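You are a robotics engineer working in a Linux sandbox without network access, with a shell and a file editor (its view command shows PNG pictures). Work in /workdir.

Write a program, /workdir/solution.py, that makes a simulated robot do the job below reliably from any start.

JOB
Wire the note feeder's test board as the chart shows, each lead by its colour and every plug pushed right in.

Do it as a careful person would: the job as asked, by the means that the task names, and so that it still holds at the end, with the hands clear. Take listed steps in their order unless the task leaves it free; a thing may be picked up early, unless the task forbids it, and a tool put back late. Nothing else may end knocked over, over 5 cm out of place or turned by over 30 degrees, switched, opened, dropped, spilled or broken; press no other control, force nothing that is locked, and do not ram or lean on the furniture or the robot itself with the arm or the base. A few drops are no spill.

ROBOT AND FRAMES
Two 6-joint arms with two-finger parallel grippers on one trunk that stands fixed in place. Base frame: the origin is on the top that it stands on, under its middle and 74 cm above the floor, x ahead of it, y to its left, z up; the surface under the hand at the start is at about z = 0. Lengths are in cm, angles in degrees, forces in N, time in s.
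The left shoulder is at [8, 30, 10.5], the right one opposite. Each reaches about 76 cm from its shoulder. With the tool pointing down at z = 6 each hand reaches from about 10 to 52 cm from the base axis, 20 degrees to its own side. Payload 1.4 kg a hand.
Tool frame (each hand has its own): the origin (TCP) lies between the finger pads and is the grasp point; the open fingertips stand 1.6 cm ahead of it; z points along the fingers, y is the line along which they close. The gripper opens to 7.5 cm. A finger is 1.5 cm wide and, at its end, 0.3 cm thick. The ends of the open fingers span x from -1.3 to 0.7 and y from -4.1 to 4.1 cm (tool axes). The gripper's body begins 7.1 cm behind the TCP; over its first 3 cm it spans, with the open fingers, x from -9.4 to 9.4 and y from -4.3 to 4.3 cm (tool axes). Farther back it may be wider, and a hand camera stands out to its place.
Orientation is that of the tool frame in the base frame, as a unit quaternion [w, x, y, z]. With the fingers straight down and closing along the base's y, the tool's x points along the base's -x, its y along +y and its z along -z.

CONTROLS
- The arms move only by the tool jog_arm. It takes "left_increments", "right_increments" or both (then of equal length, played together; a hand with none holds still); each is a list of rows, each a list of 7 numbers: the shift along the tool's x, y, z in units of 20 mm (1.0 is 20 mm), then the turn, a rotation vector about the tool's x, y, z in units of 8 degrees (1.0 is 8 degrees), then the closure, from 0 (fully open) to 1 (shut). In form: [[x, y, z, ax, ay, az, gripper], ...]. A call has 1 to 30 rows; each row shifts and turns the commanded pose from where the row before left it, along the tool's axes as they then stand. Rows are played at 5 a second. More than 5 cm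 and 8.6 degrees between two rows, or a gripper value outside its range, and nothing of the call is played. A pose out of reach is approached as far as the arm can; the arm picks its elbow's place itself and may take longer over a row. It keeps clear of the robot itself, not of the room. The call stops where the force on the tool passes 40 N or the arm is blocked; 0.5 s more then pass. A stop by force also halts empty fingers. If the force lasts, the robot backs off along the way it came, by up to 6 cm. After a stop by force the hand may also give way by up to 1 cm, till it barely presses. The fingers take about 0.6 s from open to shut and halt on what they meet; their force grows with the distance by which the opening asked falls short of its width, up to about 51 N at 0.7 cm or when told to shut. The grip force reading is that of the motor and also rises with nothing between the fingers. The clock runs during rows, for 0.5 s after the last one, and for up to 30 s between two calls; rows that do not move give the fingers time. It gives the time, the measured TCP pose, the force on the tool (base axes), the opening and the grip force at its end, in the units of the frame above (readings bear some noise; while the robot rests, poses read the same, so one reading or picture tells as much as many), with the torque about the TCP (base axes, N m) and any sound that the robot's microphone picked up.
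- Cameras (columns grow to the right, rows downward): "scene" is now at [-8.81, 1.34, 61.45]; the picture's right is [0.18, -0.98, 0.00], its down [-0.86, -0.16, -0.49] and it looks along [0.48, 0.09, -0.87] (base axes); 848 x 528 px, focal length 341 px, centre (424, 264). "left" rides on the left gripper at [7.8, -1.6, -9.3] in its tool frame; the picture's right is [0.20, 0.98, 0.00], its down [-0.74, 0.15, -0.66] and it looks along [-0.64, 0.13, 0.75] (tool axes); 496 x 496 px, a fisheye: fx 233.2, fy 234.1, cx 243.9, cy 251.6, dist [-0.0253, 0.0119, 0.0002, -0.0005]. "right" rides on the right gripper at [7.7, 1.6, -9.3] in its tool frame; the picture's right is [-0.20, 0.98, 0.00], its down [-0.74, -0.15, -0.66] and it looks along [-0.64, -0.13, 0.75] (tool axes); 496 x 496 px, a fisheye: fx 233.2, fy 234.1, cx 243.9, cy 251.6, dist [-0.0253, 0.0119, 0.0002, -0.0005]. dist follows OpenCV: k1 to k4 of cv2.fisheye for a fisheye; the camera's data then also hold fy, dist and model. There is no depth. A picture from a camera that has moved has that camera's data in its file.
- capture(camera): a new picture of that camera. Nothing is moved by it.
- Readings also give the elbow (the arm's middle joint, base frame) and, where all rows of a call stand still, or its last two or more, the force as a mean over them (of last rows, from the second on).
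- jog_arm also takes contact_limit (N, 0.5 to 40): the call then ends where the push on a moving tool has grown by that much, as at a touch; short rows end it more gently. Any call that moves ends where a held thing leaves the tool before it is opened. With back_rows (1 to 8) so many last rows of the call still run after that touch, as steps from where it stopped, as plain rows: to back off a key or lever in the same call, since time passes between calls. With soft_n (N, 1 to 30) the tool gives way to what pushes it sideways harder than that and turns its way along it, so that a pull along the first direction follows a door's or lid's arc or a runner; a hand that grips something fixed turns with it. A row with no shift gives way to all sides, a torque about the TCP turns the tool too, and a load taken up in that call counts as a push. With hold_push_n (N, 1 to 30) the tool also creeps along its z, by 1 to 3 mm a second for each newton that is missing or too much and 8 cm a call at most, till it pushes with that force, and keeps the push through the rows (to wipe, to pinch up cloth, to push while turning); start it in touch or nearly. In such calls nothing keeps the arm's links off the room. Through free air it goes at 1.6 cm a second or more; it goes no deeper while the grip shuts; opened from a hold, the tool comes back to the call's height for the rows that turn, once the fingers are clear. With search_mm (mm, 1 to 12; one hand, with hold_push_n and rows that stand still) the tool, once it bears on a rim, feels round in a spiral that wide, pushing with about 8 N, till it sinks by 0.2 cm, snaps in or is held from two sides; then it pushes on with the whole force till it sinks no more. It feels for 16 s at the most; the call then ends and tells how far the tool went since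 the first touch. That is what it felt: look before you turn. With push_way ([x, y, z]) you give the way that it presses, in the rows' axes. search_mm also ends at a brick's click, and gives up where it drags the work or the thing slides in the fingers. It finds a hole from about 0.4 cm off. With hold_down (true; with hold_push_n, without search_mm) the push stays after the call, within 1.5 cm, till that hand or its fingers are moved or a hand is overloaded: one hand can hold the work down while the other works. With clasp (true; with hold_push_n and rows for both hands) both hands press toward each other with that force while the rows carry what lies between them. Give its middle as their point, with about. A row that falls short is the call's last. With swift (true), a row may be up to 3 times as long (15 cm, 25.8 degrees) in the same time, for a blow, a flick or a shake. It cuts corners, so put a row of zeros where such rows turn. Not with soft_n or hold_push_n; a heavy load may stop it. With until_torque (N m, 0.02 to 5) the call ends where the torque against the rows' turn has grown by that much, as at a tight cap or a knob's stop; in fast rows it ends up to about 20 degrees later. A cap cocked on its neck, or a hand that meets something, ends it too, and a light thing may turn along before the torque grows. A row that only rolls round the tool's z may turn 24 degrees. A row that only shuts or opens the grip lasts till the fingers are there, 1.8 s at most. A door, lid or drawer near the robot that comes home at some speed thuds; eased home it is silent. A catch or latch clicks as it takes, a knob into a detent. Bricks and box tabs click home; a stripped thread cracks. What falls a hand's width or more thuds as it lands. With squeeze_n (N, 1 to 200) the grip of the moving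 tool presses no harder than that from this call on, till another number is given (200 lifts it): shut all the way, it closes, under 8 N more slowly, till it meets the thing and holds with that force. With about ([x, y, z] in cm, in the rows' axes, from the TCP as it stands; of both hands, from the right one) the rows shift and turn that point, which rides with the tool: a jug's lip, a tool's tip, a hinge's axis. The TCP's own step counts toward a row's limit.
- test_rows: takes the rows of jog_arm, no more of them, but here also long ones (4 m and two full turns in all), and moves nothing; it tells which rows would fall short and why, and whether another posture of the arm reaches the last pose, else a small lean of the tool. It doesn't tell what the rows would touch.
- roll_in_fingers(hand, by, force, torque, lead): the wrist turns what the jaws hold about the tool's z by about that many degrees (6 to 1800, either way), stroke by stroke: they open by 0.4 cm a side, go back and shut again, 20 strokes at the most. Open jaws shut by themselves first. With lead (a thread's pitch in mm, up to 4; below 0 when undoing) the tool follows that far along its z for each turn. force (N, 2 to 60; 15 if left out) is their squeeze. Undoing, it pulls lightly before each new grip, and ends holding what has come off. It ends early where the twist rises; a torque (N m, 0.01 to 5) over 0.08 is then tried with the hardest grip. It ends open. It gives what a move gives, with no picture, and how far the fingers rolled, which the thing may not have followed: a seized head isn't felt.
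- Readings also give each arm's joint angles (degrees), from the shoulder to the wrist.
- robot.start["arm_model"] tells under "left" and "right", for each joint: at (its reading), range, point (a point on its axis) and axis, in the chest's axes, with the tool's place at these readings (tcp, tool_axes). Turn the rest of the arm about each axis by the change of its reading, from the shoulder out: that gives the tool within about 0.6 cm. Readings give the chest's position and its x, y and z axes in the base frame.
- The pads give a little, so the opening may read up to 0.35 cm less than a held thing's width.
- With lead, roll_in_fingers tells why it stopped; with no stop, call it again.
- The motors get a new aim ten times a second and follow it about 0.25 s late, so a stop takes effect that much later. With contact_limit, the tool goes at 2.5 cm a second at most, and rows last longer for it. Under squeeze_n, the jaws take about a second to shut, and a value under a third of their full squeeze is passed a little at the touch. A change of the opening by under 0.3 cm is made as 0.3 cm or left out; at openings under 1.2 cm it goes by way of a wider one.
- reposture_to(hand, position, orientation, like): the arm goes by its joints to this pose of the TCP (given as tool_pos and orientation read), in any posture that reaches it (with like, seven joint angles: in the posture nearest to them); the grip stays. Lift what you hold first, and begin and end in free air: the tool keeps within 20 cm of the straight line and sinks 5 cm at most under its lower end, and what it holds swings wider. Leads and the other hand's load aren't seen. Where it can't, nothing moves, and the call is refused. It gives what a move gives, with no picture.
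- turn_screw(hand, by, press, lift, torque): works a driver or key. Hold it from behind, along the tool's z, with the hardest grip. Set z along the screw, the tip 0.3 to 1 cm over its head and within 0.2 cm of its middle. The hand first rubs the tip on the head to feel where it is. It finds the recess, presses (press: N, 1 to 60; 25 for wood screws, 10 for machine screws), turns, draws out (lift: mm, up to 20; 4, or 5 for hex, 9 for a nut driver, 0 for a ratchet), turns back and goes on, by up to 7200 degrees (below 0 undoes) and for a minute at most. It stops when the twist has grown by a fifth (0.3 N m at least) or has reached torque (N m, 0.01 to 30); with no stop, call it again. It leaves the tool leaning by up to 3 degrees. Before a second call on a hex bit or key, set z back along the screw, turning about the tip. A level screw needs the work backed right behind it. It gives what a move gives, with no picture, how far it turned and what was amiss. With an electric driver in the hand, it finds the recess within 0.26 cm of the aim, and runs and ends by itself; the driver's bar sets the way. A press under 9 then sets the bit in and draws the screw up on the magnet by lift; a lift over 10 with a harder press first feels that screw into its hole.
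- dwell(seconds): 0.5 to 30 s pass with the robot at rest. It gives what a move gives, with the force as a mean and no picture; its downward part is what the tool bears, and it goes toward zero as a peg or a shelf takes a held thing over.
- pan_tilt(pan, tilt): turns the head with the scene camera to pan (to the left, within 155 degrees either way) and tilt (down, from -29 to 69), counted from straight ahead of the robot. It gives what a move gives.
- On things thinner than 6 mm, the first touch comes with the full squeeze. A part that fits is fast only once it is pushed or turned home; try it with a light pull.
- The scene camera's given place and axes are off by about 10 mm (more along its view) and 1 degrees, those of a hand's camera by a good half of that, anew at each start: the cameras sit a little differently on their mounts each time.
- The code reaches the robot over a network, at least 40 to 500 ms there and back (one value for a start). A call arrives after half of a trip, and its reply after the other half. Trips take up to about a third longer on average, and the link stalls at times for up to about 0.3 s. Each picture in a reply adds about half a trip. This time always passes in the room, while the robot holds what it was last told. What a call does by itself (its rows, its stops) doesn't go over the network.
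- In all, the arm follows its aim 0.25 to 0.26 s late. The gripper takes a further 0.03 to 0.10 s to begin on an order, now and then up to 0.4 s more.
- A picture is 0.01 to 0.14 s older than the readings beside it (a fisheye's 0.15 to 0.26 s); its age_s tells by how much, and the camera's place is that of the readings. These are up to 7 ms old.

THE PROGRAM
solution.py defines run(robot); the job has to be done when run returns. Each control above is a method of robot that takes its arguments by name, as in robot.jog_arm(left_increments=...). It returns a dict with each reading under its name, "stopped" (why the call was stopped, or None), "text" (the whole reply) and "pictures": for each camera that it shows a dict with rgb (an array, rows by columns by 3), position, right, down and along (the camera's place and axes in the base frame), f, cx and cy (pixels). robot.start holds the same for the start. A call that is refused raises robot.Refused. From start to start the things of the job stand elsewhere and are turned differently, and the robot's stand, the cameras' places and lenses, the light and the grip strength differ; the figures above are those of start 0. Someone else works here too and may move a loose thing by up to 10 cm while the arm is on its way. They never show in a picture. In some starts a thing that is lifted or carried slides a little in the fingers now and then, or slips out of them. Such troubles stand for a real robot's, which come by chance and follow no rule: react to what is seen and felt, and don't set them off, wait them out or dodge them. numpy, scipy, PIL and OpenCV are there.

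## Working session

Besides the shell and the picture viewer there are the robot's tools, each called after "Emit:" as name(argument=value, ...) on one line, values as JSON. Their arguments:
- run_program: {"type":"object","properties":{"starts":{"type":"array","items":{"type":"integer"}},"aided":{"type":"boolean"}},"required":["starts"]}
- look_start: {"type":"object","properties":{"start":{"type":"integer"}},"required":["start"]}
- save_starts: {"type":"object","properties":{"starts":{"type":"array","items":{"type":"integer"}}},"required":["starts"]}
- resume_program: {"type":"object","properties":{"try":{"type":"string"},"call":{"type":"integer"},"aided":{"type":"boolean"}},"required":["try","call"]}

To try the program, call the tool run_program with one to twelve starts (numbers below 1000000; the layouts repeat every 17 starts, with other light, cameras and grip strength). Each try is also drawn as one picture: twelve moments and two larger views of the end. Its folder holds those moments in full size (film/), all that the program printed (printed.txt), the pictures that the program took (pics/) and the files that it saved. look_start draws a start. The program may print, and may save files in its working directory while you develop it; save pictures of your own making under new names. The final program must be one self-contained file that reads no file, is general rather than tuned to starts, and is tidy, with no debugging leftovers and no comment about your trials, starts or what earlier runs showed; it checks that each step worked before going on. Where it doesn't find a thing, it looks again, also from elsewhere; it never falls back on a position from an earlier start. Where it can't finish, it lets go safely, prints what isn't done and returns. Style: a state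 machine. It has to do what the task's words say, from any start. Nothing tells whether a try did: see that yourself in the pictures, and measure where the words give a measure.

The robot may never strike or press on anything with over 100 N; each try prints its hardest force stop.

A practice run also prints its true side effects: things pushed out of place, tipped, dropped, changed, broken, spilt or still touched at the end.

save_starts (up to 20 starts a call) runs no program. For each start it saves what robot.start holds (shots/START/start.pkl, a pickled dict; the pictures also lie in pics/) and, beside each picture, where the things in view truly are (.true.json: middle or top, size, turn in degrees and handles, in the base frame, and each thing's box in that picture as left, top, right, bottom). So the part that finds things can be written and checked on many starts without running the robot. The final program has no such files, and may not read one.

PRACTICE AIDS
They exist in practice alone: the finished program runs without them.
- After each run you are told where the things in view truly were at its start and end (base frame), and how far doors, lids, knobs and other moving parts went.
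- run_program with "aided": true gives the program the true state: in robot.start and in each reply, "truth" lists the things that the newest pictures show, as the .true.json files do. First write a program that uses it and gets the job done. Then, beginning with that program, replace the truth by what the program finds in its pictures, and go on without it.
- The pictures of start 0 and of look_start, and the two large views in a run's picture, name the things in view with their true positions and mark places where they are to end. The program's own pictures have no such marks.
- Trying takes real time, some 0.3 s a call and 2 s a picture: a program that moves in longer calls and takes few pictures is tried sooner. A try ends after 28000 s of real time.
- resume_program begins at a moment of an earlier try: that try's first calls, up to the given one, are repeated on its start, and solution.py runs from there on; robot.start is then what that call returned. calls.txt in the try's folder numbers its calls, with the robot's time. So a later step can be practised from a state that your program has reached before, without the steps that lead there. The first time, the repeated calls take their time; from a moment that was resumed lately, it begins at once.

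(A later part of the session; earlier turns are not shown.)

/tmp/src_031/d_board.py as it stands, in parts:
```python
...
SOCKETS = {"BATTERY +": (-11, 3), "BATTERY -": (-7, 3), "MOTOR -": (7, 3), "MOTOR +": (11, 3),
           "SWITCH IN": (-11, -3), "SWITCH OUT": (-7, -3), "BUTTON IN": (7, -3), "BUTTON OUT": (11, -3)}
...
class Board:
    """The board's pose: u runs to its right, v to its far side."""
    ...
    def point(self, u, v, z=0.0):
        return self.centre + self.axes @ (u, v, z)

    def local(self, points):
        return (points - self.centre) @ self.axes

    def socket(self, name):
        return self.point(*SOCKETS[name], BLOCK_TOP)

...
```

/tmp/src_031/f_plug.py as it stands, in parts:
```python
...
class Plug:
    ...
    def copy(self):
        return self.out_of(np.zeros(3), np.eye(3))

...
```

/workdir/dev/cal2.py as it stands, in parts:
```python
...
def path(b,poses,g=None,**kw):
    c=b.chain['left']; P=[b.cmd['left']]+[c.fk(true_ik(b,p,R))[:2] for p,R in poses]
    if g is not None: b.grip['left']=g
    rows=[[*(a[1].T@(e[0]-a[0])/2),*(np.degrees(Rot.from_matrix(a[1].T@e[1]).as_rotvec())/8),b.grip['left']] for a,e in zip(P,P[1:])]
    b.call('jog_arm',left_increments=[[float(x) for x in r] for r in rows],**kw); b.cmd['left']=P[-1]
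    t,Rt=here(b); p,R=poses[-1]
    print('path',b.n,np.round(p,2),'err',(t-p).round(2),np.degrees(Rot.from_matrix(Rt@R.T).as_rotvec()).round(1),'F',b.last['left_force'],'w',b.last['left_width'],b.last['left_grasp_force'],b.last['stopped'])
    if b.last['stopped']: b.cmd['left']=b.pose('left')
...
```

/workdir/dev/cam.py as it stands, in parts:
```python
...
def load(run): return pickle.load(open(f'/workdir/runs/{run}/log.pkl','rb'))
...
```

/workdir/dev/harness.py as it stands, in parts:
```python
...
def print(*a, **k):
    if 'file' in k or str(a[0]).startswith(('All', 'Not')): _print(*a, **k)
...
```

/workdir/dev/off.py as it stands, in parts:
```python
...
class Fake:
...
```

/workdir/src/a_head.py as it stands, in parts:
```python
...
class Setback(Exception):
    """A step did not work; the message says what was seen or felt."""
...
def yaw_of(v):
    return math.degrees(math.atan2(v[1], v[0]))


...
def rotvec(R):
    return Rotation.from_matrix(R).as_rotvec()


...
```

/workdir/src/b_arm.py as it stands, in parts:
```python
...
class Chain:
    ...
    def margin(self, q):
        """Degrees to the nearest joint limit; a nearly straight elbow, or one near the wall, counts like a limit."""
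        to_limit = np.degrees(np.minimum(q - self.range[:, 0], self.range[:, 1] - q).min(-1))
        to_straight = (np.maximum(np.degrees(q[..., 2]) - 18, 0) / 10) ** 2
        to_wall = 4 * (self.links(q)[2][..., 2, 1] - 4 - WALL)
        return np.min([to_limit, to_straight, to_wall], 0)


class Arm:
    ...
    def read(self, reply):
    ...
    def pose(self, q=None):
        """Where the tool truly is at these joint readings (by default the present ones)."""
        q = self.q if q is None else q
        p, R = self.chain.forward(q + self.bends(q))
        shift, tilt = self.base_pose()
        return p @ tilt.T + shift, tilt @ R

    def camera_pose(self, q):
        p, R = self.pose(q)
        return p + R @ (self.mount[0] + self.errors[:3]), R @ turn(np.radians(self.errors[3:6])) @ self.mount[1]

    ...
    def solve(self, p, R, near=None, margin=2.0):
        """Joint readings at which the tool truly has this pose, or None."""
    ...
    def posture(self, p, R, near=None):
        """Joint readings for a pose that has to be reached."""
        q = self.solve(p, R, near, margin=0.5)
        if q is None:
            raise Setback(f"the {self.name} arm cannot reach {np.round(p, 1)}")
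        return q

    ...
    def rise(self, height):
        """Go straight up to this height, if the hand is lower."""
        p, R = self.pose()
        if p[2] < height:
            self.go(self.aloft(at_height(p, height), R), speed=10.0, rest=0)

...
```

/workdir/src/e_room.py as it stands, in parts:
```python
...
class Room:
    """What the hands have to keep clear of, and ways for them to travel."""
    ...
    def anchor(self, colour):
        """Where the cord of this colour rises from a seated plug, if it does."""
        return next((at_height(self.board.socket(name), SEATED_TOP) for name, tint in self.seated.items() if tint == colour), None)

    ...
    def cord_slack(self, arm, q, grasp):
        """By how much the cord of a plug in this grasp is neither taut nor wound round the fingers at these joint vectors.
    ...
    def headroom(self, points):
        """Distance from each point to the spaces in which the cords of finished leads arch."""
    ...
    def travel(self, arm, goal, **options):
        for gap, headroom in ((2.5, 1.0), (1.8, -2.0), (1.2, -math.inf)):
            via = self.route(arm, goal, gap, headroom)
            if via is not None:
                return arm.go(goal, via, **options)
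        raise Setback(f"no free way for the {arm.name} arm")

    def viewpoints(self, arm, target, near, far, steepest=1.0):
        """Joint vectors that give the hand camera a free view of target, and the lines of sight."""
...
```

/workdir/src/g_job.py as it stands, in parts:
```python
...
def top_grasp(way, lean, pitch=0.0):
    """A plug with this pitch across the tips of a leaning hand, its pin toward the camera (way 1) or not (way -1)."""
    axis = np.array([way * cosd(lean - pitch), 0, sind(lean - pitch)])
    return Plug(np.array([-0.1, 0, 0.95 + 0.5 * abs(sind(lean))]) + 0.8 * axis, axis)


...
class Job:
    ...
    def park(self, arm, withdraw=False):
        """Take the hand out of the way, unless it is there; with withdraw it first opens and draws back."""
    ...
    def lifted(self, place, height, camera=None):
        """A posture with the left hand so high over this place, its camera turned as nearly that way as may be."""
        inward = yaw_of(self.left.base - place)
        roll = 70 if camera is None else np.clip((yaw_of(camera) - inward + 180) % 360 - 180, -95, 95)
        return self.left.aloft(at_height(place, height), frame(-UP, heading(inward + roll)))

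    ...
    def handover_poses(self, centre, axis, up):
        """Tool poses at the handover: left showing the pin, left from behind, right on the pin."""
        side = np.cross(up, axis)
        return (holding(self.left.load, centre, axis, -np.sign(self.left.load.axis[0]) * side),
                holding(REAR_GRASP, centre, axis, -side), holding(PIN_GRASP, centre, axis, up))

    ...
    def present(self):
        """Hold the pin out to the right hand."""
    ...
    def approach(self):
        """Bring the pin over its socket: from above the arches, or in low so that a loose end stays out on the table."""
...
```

```bash
cd /workdir; cat src/e_room.py dev/harness.py dev/off.py
```

```text
# -------------------------------------------------------------------------- room and travel

# What stands on the board, as (u, v, half size along u, half size along v, top).
FIXTURES = ([(0, 0, *BOARD_HALF, BOARD_TOP), (-8.3, 7.7, 3, 2.2, 5), (7.8, 7.7, 4, 2.2, 6.1),
             (-8.3, -7.5, 2, 1.8, 5), (8, -7.5, 2, 2, 5)]
            + [(u, v, *BLOCK_HALF, BLOCK_TOP) for u, v in BLOCKS])
FIXTURE_COLOURS = [("blue", "black"), ("yellow", "black"), ("red", "black"), ("black",)]
SEATED_TOP = 8.4
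CORD_TOP = 12.0                                   # a cord rises straight from its plug up to here ...
ARCH_TOP, ARCH_SWAY, ARCH_BULGE = 19.0, 7.5, 2.5  # ... and with both plugs in it arches so high, aside and beyond them
LEASH = 21.0                                      # how far a cord may span between the bends at its two plugs


class Room:
    """What the hands have to keep clear of, and ways for them to travel."""

    def __init__(self, board, chart, arms):
        self.board, self.chart, self.arms = board, chart, arms
        self.posts = [(np.zeros(2), 6.0, 70.0)] + [(arm.base[:2], 7.0, 21.0) for arm in arms]
        self.seated = {}                          # socket name: colour of the plug in it
        self.leash = None                         # where the held plug's cord is anchored, if it is
        self.random = np.random.default_rng(0)

    def fixed_clearance(self, points):
        """Distance from each point to the chart, the walls and the robot's posts."""
        u, v, z = np.moveaxis(self.chart.local(points), -1, 0)
        gaps = [np.maximum(np.maximum(abs(u) - 22, 0.9 * (0.45 * z - v) - 1.5), z - 28), 17 - v, points[..., 1] - WALL]
        gaps += [np.maximum(np.linalg.norm(points[..., :2] - axis, axis=-1) - radius, z - top)
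                 for axis, radius, top in self.posts]
        return np.min(gaps, 0)

    def clearance(self, points, cords=False, but=None):
        """Distance from each point to the nearest obstacle, but for the plug in one socket; with cords, those too."""
        size = (2, 2, CORD_TOP) if cords else (0.6, 0.6, SEATED_TOP)
        plugs = [(*SOCKETS[name], *size) for name in self.seated if name != but]
        u, v, z = np.moveaxis(self.board.local(points), -1, 0)
        gaps = [np.maximum(np.maximum(abs(u - bu) - du, abs(v - bv) - dv), z - top)
                for bu, bv, du, dv, top in FIXTURES + plugs]
        return np.min([z, self.fixed_clearance(points), *gaps], 0)

    def anchor(self, colour):
        """Where the cord of this colour rises from a seated plug, if it does."""
        return next((at_height(self.board.socket(name), SEATED_TOP) for name, tint in self.seated.items() if tint == colour), None)

    def lookalikes(self, colour):
        """The fixtures and seated plugs that have this colour too, as solids."""
        boxes = [fixture for fixture, tints in zip(FIXTURES[1:], FIXTURE_COLOURS) if colour in tints]
        boxes += [(*SOCKETS[name], 0.7, 0.7, SEATED_TOP) for name, tint in self.seated.items() if tint == colour]
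        return [self.board.centre + box((u - du, u + du), (v - dv, v + dv), (BOARD_TOP, top)) @ self.board.axes.T
                for u, v, du, dv, top in boxes]

    def resting_place(self, eye, sight):
        """Where a plug seen along this line lies on the table, the board or a block; None if it is in their sides."""
        line = eye + np.outer((eye[2] - np.array([BLOCK_TOP, BOARD_TOP, 0]) - PLUG_RADIUS) / -sight[2], sight)
        level = 0 if self.board.beyond_blocks(line[0]) < 0 else 1 if self.board.beyond(line[1]) < 0 else 2
        return line[level] if self.clearance(np.linspace(eye, line[level], 40)).min() > 0.1 else None

    def may_lie_at(self, point, colour):
        """Whether a loose plug of this colour can be at this point."""
        anchor = self.anchor(colour)
        return (min(math.dist(point[:2], axis) for axis, _, _ in self.posts) > 11
                and (anchor is None or 2.5 < math.dist(point[:2], anchor[:2]) < CORD_LENGTH + 2))

    def rest_on_ground(self, plug):
        """Take in that a plug whose front is seen about as low as it can lie does lie there."""
        place, radius = (PLUG_TIP, 0.15) if plug.axis[2] < -0.3 else (PLUG_FACE, PLUG_RADIUS)
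        lowest = radius + (BOARD_TOP if self.board.beyond(plug.at(place)) < 0 else 0.0)
        return plug.learn(place, UP, lowest * UP, 0.1) if plug.at(place)[2] < lowest + 0.4 else plug

    def follow_board(self, view):
        """Whether this view shows that the board has been moved; if so, its new pose is taken over."""
        board = self.board
        seen, score = locate_board(view, board.centre, 13, board.yaw + np.arange(-30, 31, 1.5))
        _, unmoved = locate_board(view, board.centre, 0.6, board.yaw + np.arange(-1, 2))
        note("    board", score, unmoved, seen and board.local(seen.centre))  #D
        if score > max(0.35, 1.2 * unmoved + 0.03):
            self.board = seen.fitted(view, find_rings(view, seen, 0.9, set(SOCKETS) - set(self.seated)))
        return self.board is not board

    def cord_slack(self, arm, q, grasp):
        """By how much the cord of a plug in this grasp is neither taut nor wound round the fingers at these joint vectors.

        From a plug that is held from behind, the cord leaves between the fingers on the side away from the camera.
        """
        if self.leash is None or grasp is None:
            return np.full(q.shape[:-1], math.inf)
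        p, R = arm.pose(q)
        anchor = np.einsum("...i,...ij->...j", self.leash - p, R) - grasp.rear
        chord = anchor + 2 * R[..., 2, :] + 3 * grasp.axis
        bend = np.arccos(-unit(chord) @ grasp.axis)
        span = np.linalg.norm(chord, axis=-1) + 1.5 * (bend - np.sin(bend))
        unwound = 0.45 * np.abs(anchor[..., 1]) - anchor @ np.cross((0, 1, 0), grasp.axis) - 0.5
        return np.minimum(LEASH - span, unwound if grasp.axis[2] > 0.7 else math.inf)

    def gap(self, arm, q, other_hand=None):
        """Distance of the hand from all else at these joint vectors; other_hand is a search tree of that one's outline."""
        points = arm.outline(q)
        gaps = self.clearance(points, cords=True)
        return (gaps if other_hand is None else np.minimum(gaps, other_hand.query(points, distance_upper_bound=9)[0])).min(-1)

    def headroom(self, points):
        """Distance from each point to the spaces in which the cords of finished leads arch."""
        local, gaps = self.board.local(points), [np.full(points.shape[:-1], math.inf)]
        for colour in COLOURS:
            ends = np.array([SOCKETS[name] for name, tint in self.seated.items() if tint == colour])
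            if len(ends) == 2:
                span = np.abs(ends[0] - ends[1])
                half = np.r_[np.maximum(span / 2 + ARCH_BULGE, ARCH_SWAY - span), ARCH_TOP]
                gaps.append((np.abs(local - np.r_[ends.mean(0), 0]) - half).max(-1))
        return np.min(gaps, 0)

    def route(self, arm, goal, gap, headroom):
        """Joint vectors by way of which the arm gets to goal with a slack cord and so much room, or None.

        Near an end that has less room, less is asked; the arches count only if both ends are out of them.
        """
        other_hand = cKDTree(next(other for other in self.arms if other is not arm).outline())

        def leeway(q):
            return np.stack([self.gap(arm, q, other_hand), self.cord_slack(arm, q, arm.load),
                             self.headroom(arm.outline(q)).min(-1)], -1)

        ends = [(end, leeway(end)) for end in (arm.q, goal)]
        least = gap, 0.0, headroom if all(there[2] > -1.5 for _, there in ends) else -math.inf

        def free(q):
            wanted = np.min([np.abs(q - end).max(1, keepdims=True) / 0.1 + there for end, there in ends], 0)
            return (leeway(q) > np.minimum(wanted, least) - 0.3).all(1)

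        def passable(a, b):
            return free(np.linspace(a, b, 3 + int(np.abs(b - a).max() / 0.05))).all()

        if passable(arm.q, goal):
            return []
        trees = [[[arm.q]], [[goal]]]             # the ways known from either end
        for spread in np.linspace(0.08, 0.45, 12):
            stops = arm.q + self.random.uniform(0, 1, (400, 1)) * (goal - arm.q) + self.random.normal(0, spread, (400, 6))
            for stop in stops[(arm.chain.margin(stops) > 3) & free(stops)][:60]:
                ways = [min(tree, key=lambda way: math.dist(way[-1], stop) + 0.15 * len(way)) for tree in trees]
                joined = [passable(way[-1], stop) for way in ways]
                if all(joined):
                    path = [*ways[0], stop, *ways[1][::-1]]
                    for i in range(len(path) - 2, 0, -1):
                        if passable(path[i - 1], path[i + 1]):
                            del path[i]
                    return path[1:-1]
                for tree, way in itertools.compress(zip(trees, ways), joined):
                    tree.append([*way, stop])
        return None

    def travel(self, arm, goal, **options):
        for gap, headroom in ((2.5, 1.0), (1.8, -2.0), (1.2, -math.inf)):
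            via = self.route(arm, goal, gap, headroom)
            if via is not None:
                return arm.go(goal, via, **options)
        raise Setback(f"no free way for the {arm.name} arm")

    def viewpoints(self, arm, target, near, far, steepest=1.0):
        """Joint vectors that give the hand camera a free view of target, and the lines of sight."""
        low, high = np.radians([(-40, -40, 36, -40, 35, -112), (40, 75, 150, 84, 145, 112)])
        postures, sights = np.empty((0, 6)), np.empty((0, 3))
        for _ in range(5):
            q = self.random.uniform(low, high, (50000, 6))
            q[:, 0] += math.radians(yaw_of(target - arm.base)) * arm.chain.axes[0, 2]
            p, R = arm.camera_pose(q)
            sight, distance = unit(target - p), np.linalg.norm(target - p, axis=1)
            local = np.einsum("ni,nij->nj", sight, R)
            good = (near < distance) & (distance < far) & (local[:, 1] < -0.25) & (local[:, 2] > cosd(42))
            good &= (-steepest < sight[:, 2]) & (sight[:, 2] < -0.55)
            q, sight = q[good][:400], sight[good][:400]
            good = (self.gap(arm, q) > 2.5) & (self.headroom(arm.outline(q)).min(-1) > 0) & (arm.chain.margin(q) > 3)
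            postures, sights = np.vstack([postures, q[good]]), np.vstack([sights, sight[good]])
            if len(postures) > 20:
                break
        return postures, sights




# ---- development harness
import pickle, time as _time, base64, zlib, traceback
class Logged:
    def __init__(s, robot):
        s._r = robot; s.start = robot.start; s.Refused = robot.Refused; s.log = []; s.n = 0; s.clock = 0; s.truth = []; s.keep('start', {}, robot.start)
    def keep(s, name, kw, r):
        s.last = r; s.clock = r.get('time', s.clock)
        for p in r.get('pictures', {}).values(): p['tag'] = s.n
        if r.get('pictures'): s.truth = r.get('truth', [])
        r = dict(r); r.pop('text', None)
        if r.get('stopped'): note('!! stopped', r['stopped'])
        if any('reach' in k for k in r): note('!! reach', [k for k in r if 'reach' in k])
        if 'pictures' in r: r['pictures'] = {c: {k: v for k, v in p.items() if k != 'rgb'} for c, p in r['pictures'].items()}
        s.log.append((name, kw, r))
    def __getattr__(s, name):
        if name.startswith('__'): raise AttributeError(name)
        def call(**kw):
            r = getattr(s._r, name)(**kw); s.n += 1; s.keep(name, kw, r)
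            return r
        return call
    def save(s): pickle.dump(s.log, open('log.pkl', 'wb')); pickle.dump(_fits, open('fits.pkl', 'wb')); pickle.dump(_states, open('states.pkl', 'wb'))
def truth(r, name): return [t for t in r.get('truth', []) if name in t['name']]
_notes = open('notes.txt', 'w'); _fits = []; _states = {}; _tb = {}
def note(*a):
    with np.printoptions(suppress=True, precision=2, linewidth=200): print(*[round(float(x), 2) if isinstance(x, (float, np.floating)) else x for x in a], file=_notes, flush=True)
def keep_fit(view, belief, fit, screens, colour, seen):
    _fits.append((view.tag, colour, view.p, view.R, belief.centre, belief.axis, belief.doubt.copy(), fit.centre, fit.axis, list(screens), seen))
def _true_board(job):
    for t in job.robot.truth:
        if 'board' in t['name']: _tb['b'] = Board(*t['centre'][:2], t['yaw'])
    if 'b' not in _tb:
        for t in truth(job.robot.start, 'board'): _tb['b'] = Board(*t['centre'][:2], t['yaw'])
    return _tb.get('b')
def true_plug(job, plug):
    """belief minus truth, in the board's axes"""
    T = [np.array(t['centre']) for t in job.robot.truth if t['name'] == job.colour + ' plug']; B = _true_board(job)
    if not T or B is None: return None
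    return min((job.room.board.local(plug.at(0.15)) - B.local(t) for t in T), key=np.linalg.norm)
def true_tip(job):
    T = [t for t in job.robot.truth if t['name'] == job.colour + ' plug']; B = _true_board(job)
    if not T or B is None: return None
    t = min(T, key=lambda t: math.dist(t['centre'], B.socket(job.socket)))
    return B.local(np.array(t['centre'])) - (*SOCKETS[job.socket], 7.2), t.get('tilt')
def _plain(x):
    if isinstance(x, Logged): return ('$robot',)
    if hasattr(x, '__self__') and isinstance(x.__self__, Job): return ('$method', x.__name__)
    if isinstance(x, (Arm, Chain, Board, Room, Plug, Job)): return ('$' + type(x).__name__, {k: _plain(v) for k, v in vars(x).items() if k != 'survey'})
    if isinstance(x, dict): return {k: _plain(v) for k, v in x.items()}
    if isinstance(x, (list, tuple)): return type(x)(_plain(v) for v in x)
    return x
def _alive(x, robot):
    if isinstance(x, tuple) and x and isinstance(x[0], str) and x[0].startswith('$'):
        if x[0] == '$robot': return robot
        if x[0] == '$method': return x
        o = object.__new__(globals()[x[0][1:]]); vars(o).update({k: _alive(v, robot) for k, v in x[1].items()}); return o
    if isinstance(x, dict): return {k: _alive(v, robot) for k, v in x.items()}
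    if isinstance(x, (list, tuple)): return type(x)(_alive(v, robot) for v in x)
    return x
class _Enough(Exception): pass
LIMIT = 99; RESUME = None
def checkpoint(job, state):
    _states[job.robot.n] = pickle.dumps((state.__name__, _plain(job)))
    if job.room and len(job.home) >= LIMIT: raise _Enough
def run(robot):
    r = Logged(robot)
    try:
        if RESUME:
            name, plain = pickle.loads(zlib.decompress(base64.b64decode(RESUME[min(RESUME, key=lambda t: abs(t - robot.start['time']))]))); job = _alive(plain, r); job.survey = getattr(job, name)
            if getattr(job, 'again', None): job.again = getattr(job, job.again[1])
            for k, v in DEFAULTS.items(): vars(job).setdefault(k, v)
        else: job = Job(r)
        job.run()
    except _Enough: pass
    except Exception: note(traceback.format_exc()); raise
    finally: r.save()
DEFAULTS = {}
def keep_cand(*a): pass
_print = print
def print(*a, **k):
    if 'file' in k or str(a[0]).startswith(('All', 'Not')): _print(*a, **k)
ONLY = None
def restrict(job):
    if ONLY:
        for c in job.todo[:job.todo.index(ONLY[0])]:
            for n in job.wiring[c]: job.room.seated[n] = c
        job.todo = [c for c in job.todo if c in ONLY]
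"""offline helpers: load sources and logs"""
import glob, pickle, os, sys, json
from PIL import Image, ImageDraw
for _f in sorted(glob.glob('/workdir/src/[a-z]_*.py')): exec(compile(open(_f).read(), _f, 'exec'))
from mont import mont
def note(*a): pass
def keep_fit(*a): pass
def keep_cand(*a): pass
np.set_printoptions(suppress=True, linewidth=170, precision=2)
def truth(r, name): return [t for t in r.get('truth', []) if name in t['name']]
def loadlog(run):
    d = glob.glob(f'/workdir/runs/{run}')[0]
    log = pickle.load(open(d + '/log.pkl', 'rb'))
    files = {c: sorted(glob.glob(f'{d}/pics/*_{c}.png'), key=lambda f: int(os.path.basename(f).split('_')[0])) for c in ('left', 'right', 'scene')}
    for c in files:
        P = [r['pictures'][c] for n, kw, r in log if c in r.get('pictures', {})]
        assert len(P) <= len(files[c]), (c, len(P), len(files[c]))
        for p, f in zip(P, files[c][len(files[c]) - len(P):]):
            if 'rgb' not in p: p['rgb'] = cv2.imread(f)[..., ::-1].copy()
    return log
class Fake:
    def __init__(s, start): s.start = start
def replay(run):
    log = loadlog(run); rob = Fake(log[0][2]); A = {h: Arm(rob, h) for h in ('left', 'right')}; V = []
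    for i, (n, kw, r) in enumerate(log):
        if 'left_tool_pos' in r:
            for a in A.values(): a.read(r)
        if n == 'capture':
            c = kw['camera']; v = View(r['pictures'][c], A.get(c)); v.cam = c; v.truth = r.get('truth', []); v.call = i; v.raw = r['pictures'][c]; V.append(v)
    return A, V, log
def show(a, g=0.8): return ((np.asarray(a) / 255.) ** g * 255).astype(np.uint8)
def draw(v, plugs, size=110, zoom=4, g=0.7, centre=None, img=None):
    c = v.project(plugs[0].centre if centre is None else centre).round().astype(int); h = size // 2
    src = show(v.rgb, g) if img is None else np.repeat(np.uint8(img * 255)[..., None], 3, 2)
    pad = cv2.copyMakeBorder(src, 300, 300, 300, 300, cv2.BORDER_CONSTANT); c = np.clip(c, -200, 700)
    im = cv2.resize(pad[c[1] + 300 - h:c[1] + 300 + h, c[0] + 300 - h:c[0] + 300 + h], None, fx=zoom, fy=zoom, interpolation=cv2.INTER_CUBIC)
    for P, col in zip(plugs, [(0, 255, 0), (255, 0, 255), (0, 255, 255), (255, 255, 255)] * 3):
        pts = outline(v, np.r_[P.centre, P.axis][None])[0][0]; ok = getattr(P, 'seen', np.ones(len(pts), bool))
        for x, o in zip((v.project(pts) - c + h + 0.5) * zoom - 0.5, ok): cv2.circle(im, tuple(x.round().astype(int)), 1, col if o else (90, 90, 255), -1)
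    return np.ascontiguousarray(np.rot90(im, 2))
import zlib
def states(run):
    d = glob.glob(f'/workdir/runs/{run}')[0]; return pickle.load(open(d + '/states.pkl', 'rb'))
def posed(run):
    """views of a state-machine run with that run's last calibration"""
    A, V, log = replay(run); S = states(run); name, plain = pickle.loads(S[max(S)]); j = plain[1]
    for h in A: A[h].errors = j[h][1]['errors']
    b = j['room'][1]['board'][1]; B = Board(*b['centre'][:2], b['yaw'])
    for v in V:
        v.tag = v.call
        if v.arm: v.update(); v.cache.pop('clear', None)
    t = truth(log[0][2], 'board'); TB = Board(*t[0]['centre'][:2], t[0]['yaw']) if t else None
    return A, V, log, B, TB
def alive(x):
    if isinstance(x, tuple) and x and isinstance(x[0], str) and x[0].startswith('$'):
        if x[0] in ('$robot', '$method'): return x
        o = object.__new__(globals()[x[0][1:]]); vars(o).update({k: alive(v) for k, v in x[1].items()}); return o
    if isinstance(x, dict): return {k: alive(v) for k, v in x.items()}
    if isinstance(x, (list, tuple)): return type(x)(alive(v) for v in x)
    return x
def job_at(S, call):
    k = max(k for k in S if k <= call); name, plain = pickle.loads(S[k]); return name, alive(plain)
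def restrict(j): pass
```

```bash
cd /workdir; cat > dev/plan1.py <<'EOF'
"""offline planner test: python3 dev/plan1.py starts..."""
exec(open('/workdir/dev/off.py').read())
import time
WIRING={'red':['BATTERY +','SWITCH IN'],'yellow':['SWITCH OUT','BUTTON IN'],'blue':['MOTOR +','BUTTON OUT'],'black':['BATTERY -','MOTOR -']}
def setup(s):
    start=pickle.load(open(f'/workdir/shots/{s}/start.pkl','rb')); J=Job(Fake(start)); J.robot.Refused=KeyError
    T=json.load(open(f'/workdir/shots/{s}/pics/000_scene.true.json'))['things']
    b=[t for t in T if 'board' in t['name']][0]; B=Board(*b['centre'][:2],b['yaw'])
    C=Board(*B.point(0,CH)[:2],B.yaw)
    J.room=Room(B,C,(J.left,J.right)); J.wiring=WIRING; J.T=T
    for a in (J.left,J.right):
        def go(q,via=(),a=a,**k):
            a.path=[a.q,*via,q]; a.q=a.reading=a.aim=q; a.all+=a.path
        a.go=go; a.opening=2.4; a.all=[]
    return J
CH=21.0
if __name__=='__main__':
  for s in sys.argv[1:]:
    J=setup(s); room=J.room; B=room.board; L,Rr=J.left,J.right
    print('start',s,B.centre[:2],B.yaw)
    J.todo=['black','black','yellow','yellow','red','red','blue','blue']
    while J.todo:
        J.colour=J.todo[0]; room.leash=room.anchor(J.colour); spot=J.trailing; J.trailing=None if room.leash is not None else B.point(-30 if J.colour=='blue' else 30,5); out=f'  {J.colour:6}'; t=time.time()
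        try:
            L.load=None; Rr.load=None; J.park(Rr); L.load=top_grasp(-1,8)
            L.q=J.lifted(J.trailing if room.leash is None else spot,6)
            nxt=J.present()
            if nxt!=J.clamp: raise Setback('no station')
            ps=J.handover_poses(*J.station); out+=f' st {B.local(J.station[0]).round()} m '
            out+=' '.join(f'{a.chain.margin(a.solve(*p)):.0f}' for a,p in zip((L,L,Rr),ps))
            room.travel(Rr,Rr.posture(ps[2][0]-8*ps[2][1][:,2],ps[2][1])); out+=f' r{len(Rr.path)-2}'
            L.load=REAR_GRASP.copy(); L.q=L.solve(*ps[1]); J.park(Rr); out+=f' r{len(Rr.path)-2}'
            out+=f' sl {room.cord_slack(L,L.q,L.load):.1f}'
            L.all=[]; J.approach(); path=np.vstack([np.linspace(a,b,20) for a,b in zip(L.all,L.all[1:])])
            out+=f' | {J.socket:10} side {(yaw_of(np.cross(UP,J.closing))-B.yaw+180)%360-180:.0f} via{len(L.path)-2} m{L.chain.margin(L.q):.0f}/{L.chain.margin(path).min():.0f} cord {room.cord_slack(L,path,L.load).min():.1f} gap {room.gap(L,path[:-20]).min():.1f} z{L.pose(path)[0][:,2].max():.0f} cam {room.headroom(L.camera_pose(path)[0]).min():.1f}'
            if J.trailing is not None: out+=f' spot {B.local(J.trailing)[:2].round()}'
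            J.hole=B.socket(J.socket); room.seated[J.socket]=J.todo.pop(0); L.load=None; R0=L.pose()[1]; L.rise(23); J.sides_tried=[]; out+=f" views {len(room.viewpoints(L,J.hole,17,30,0.82)[0])}"; out+=f' rise {np.degrees(np.linalg.norm(rotvec(R0.T@L.pose()[1]))):.0f}'
        except Setback as e:
            out+=f' !! {e}'
            free=[n for n in WIRING[J.colour] if n not in room.seated]; room.seated[min(free,key=lambda n:SOCKETS[n][0]-SOCKETS[n][1])]=J.todo.pop(0)
        print(out,f'{time.time()-t:.1f}s')
EOF
python3 dev/plan1.py 0 3 5 6 9; python3 dev/lint.py; grep -n "SOCKETS =" -A4 src/d_board.py
```

```text
start 0 [24.2 28.9] -91.0
  black  st [26.  5. 20.] m 48 15 18 r0 r0 sl inf | BATTERY -  side -9 via0 m18/3 cord inf gap 4.5 z53 cam inf spot [-30.   7.] views 27 rise 10 0.6s
  black  st [ 7.  7. 23.] m 30 21 32 r1 r1 sl 5.2 | MOTOR -    side -39 via1 m15/15 cord 2.6 gap 4.3 z25 cam inf views 25 rise 20 0.9s
  yellow st [26.  7. 21.] m 50 19 20 r0 r0 sl inf | SWITCH OUT side -129 via1 m12/6 cord inf gap 2.2 z53 cam 7.9 spot [-28.   7.] views 24 rise 20 1.8s
  yellow st [ 8.  7. 26.] m 21 23 32 r0 r0 sl 0.4 | BUTTON IN  side -49 via3 m10/6 cord -0.3 gap 2.2 z26 cam 6.3 views 21 rise 20 2.0s
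  red    st [27.  7. 20.] m 52 18 20 r0 r0 sl inf | BATTERY +  side -109 via0 m28/4 cord inf gap 3.7 z53 cam 3.8 spot [-34.   3.] views 48 rise 0 0.9s
  red    st [ 1.  9. 23.] m 35 19 17 r2 r2 sl 5.6 | SWITCH IN  side -109 via1 m18/7 cord -0.2 gap 2.0 z29 cam 3.7 views 23 rise 10 4.3s
  blue   st [28.  7. 21.] m 47 23 14 r0 r0 sl inf | MOTOR +    side -89 via0 m33/3 cord inf gap 5.2 z53 cam 3.3 spot [34.  1.] views 21 rise 0 0.8s
  blue   st [26.  7. 24.] m 36 14 18 r0 r0 sl 3.4 | BUTTON OUT side -69 via1 m17/6 cord 3.4 gap 2.0 z24 cam 7.2 views 20 rise 10 1.7s
start 3 [30.9 32.2] -88.0
  black  st [27.  2. 20.] m 57 25 19 r0 r0 sl inf | BATTERY -  side -2 via0 m18/6 cord inf gap 4.5 z53 cam inf spot [-30.  -1.] views 69 rise 10 0.6s
unused global np
long 5 182
long 9 142
8:SOCKETS = {"BATTERY +": (-11, 3), "BATTERY -": (-7, 3), "MOTOR -": (7, 3), "MOTOR +": (11, 3),
9-           "SWITCH IN": (-11, -3), "SWITCH OUT": (-7, -3), "BUTTON IN": (7, -3), "BUTTON OUT": (11, -3)}
10-RING_RADIUS = 0.62
11-COLOURS = ("red", "yellow", "black", "blue")
12-Traceback (most recent call last):
  File "/workdir/dev/plan1.py", line 35, in <module>
    out+=f' | {J.socket:10} side {(yaw_of(np.cross(UP,J.closing))-B.yaw+180)%360-180:.0f} via{len(L.path)-2} m{L.chain.margin(L.q):.0f}/{L.chain.margin(path).min():.0f} cord {room.cord_slack(L,path,L.load).min():.1f} gap {room.gap(L,path[:-20]).min():.1f} z{L.pose(path)[0][:,2].max():.0f} cam {room.headroom(L.camera_pose(path)[0]).min():.1f}'
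                                                                                                                                                                                                                              ~~~~~~~~~~~~~~~~~~~~~~~~~~^^
    return umr_minimum(a, axis, None, out, keepdims, initial, where)
ValueError: zero-size array to reduction operation minimum which has no identity
```

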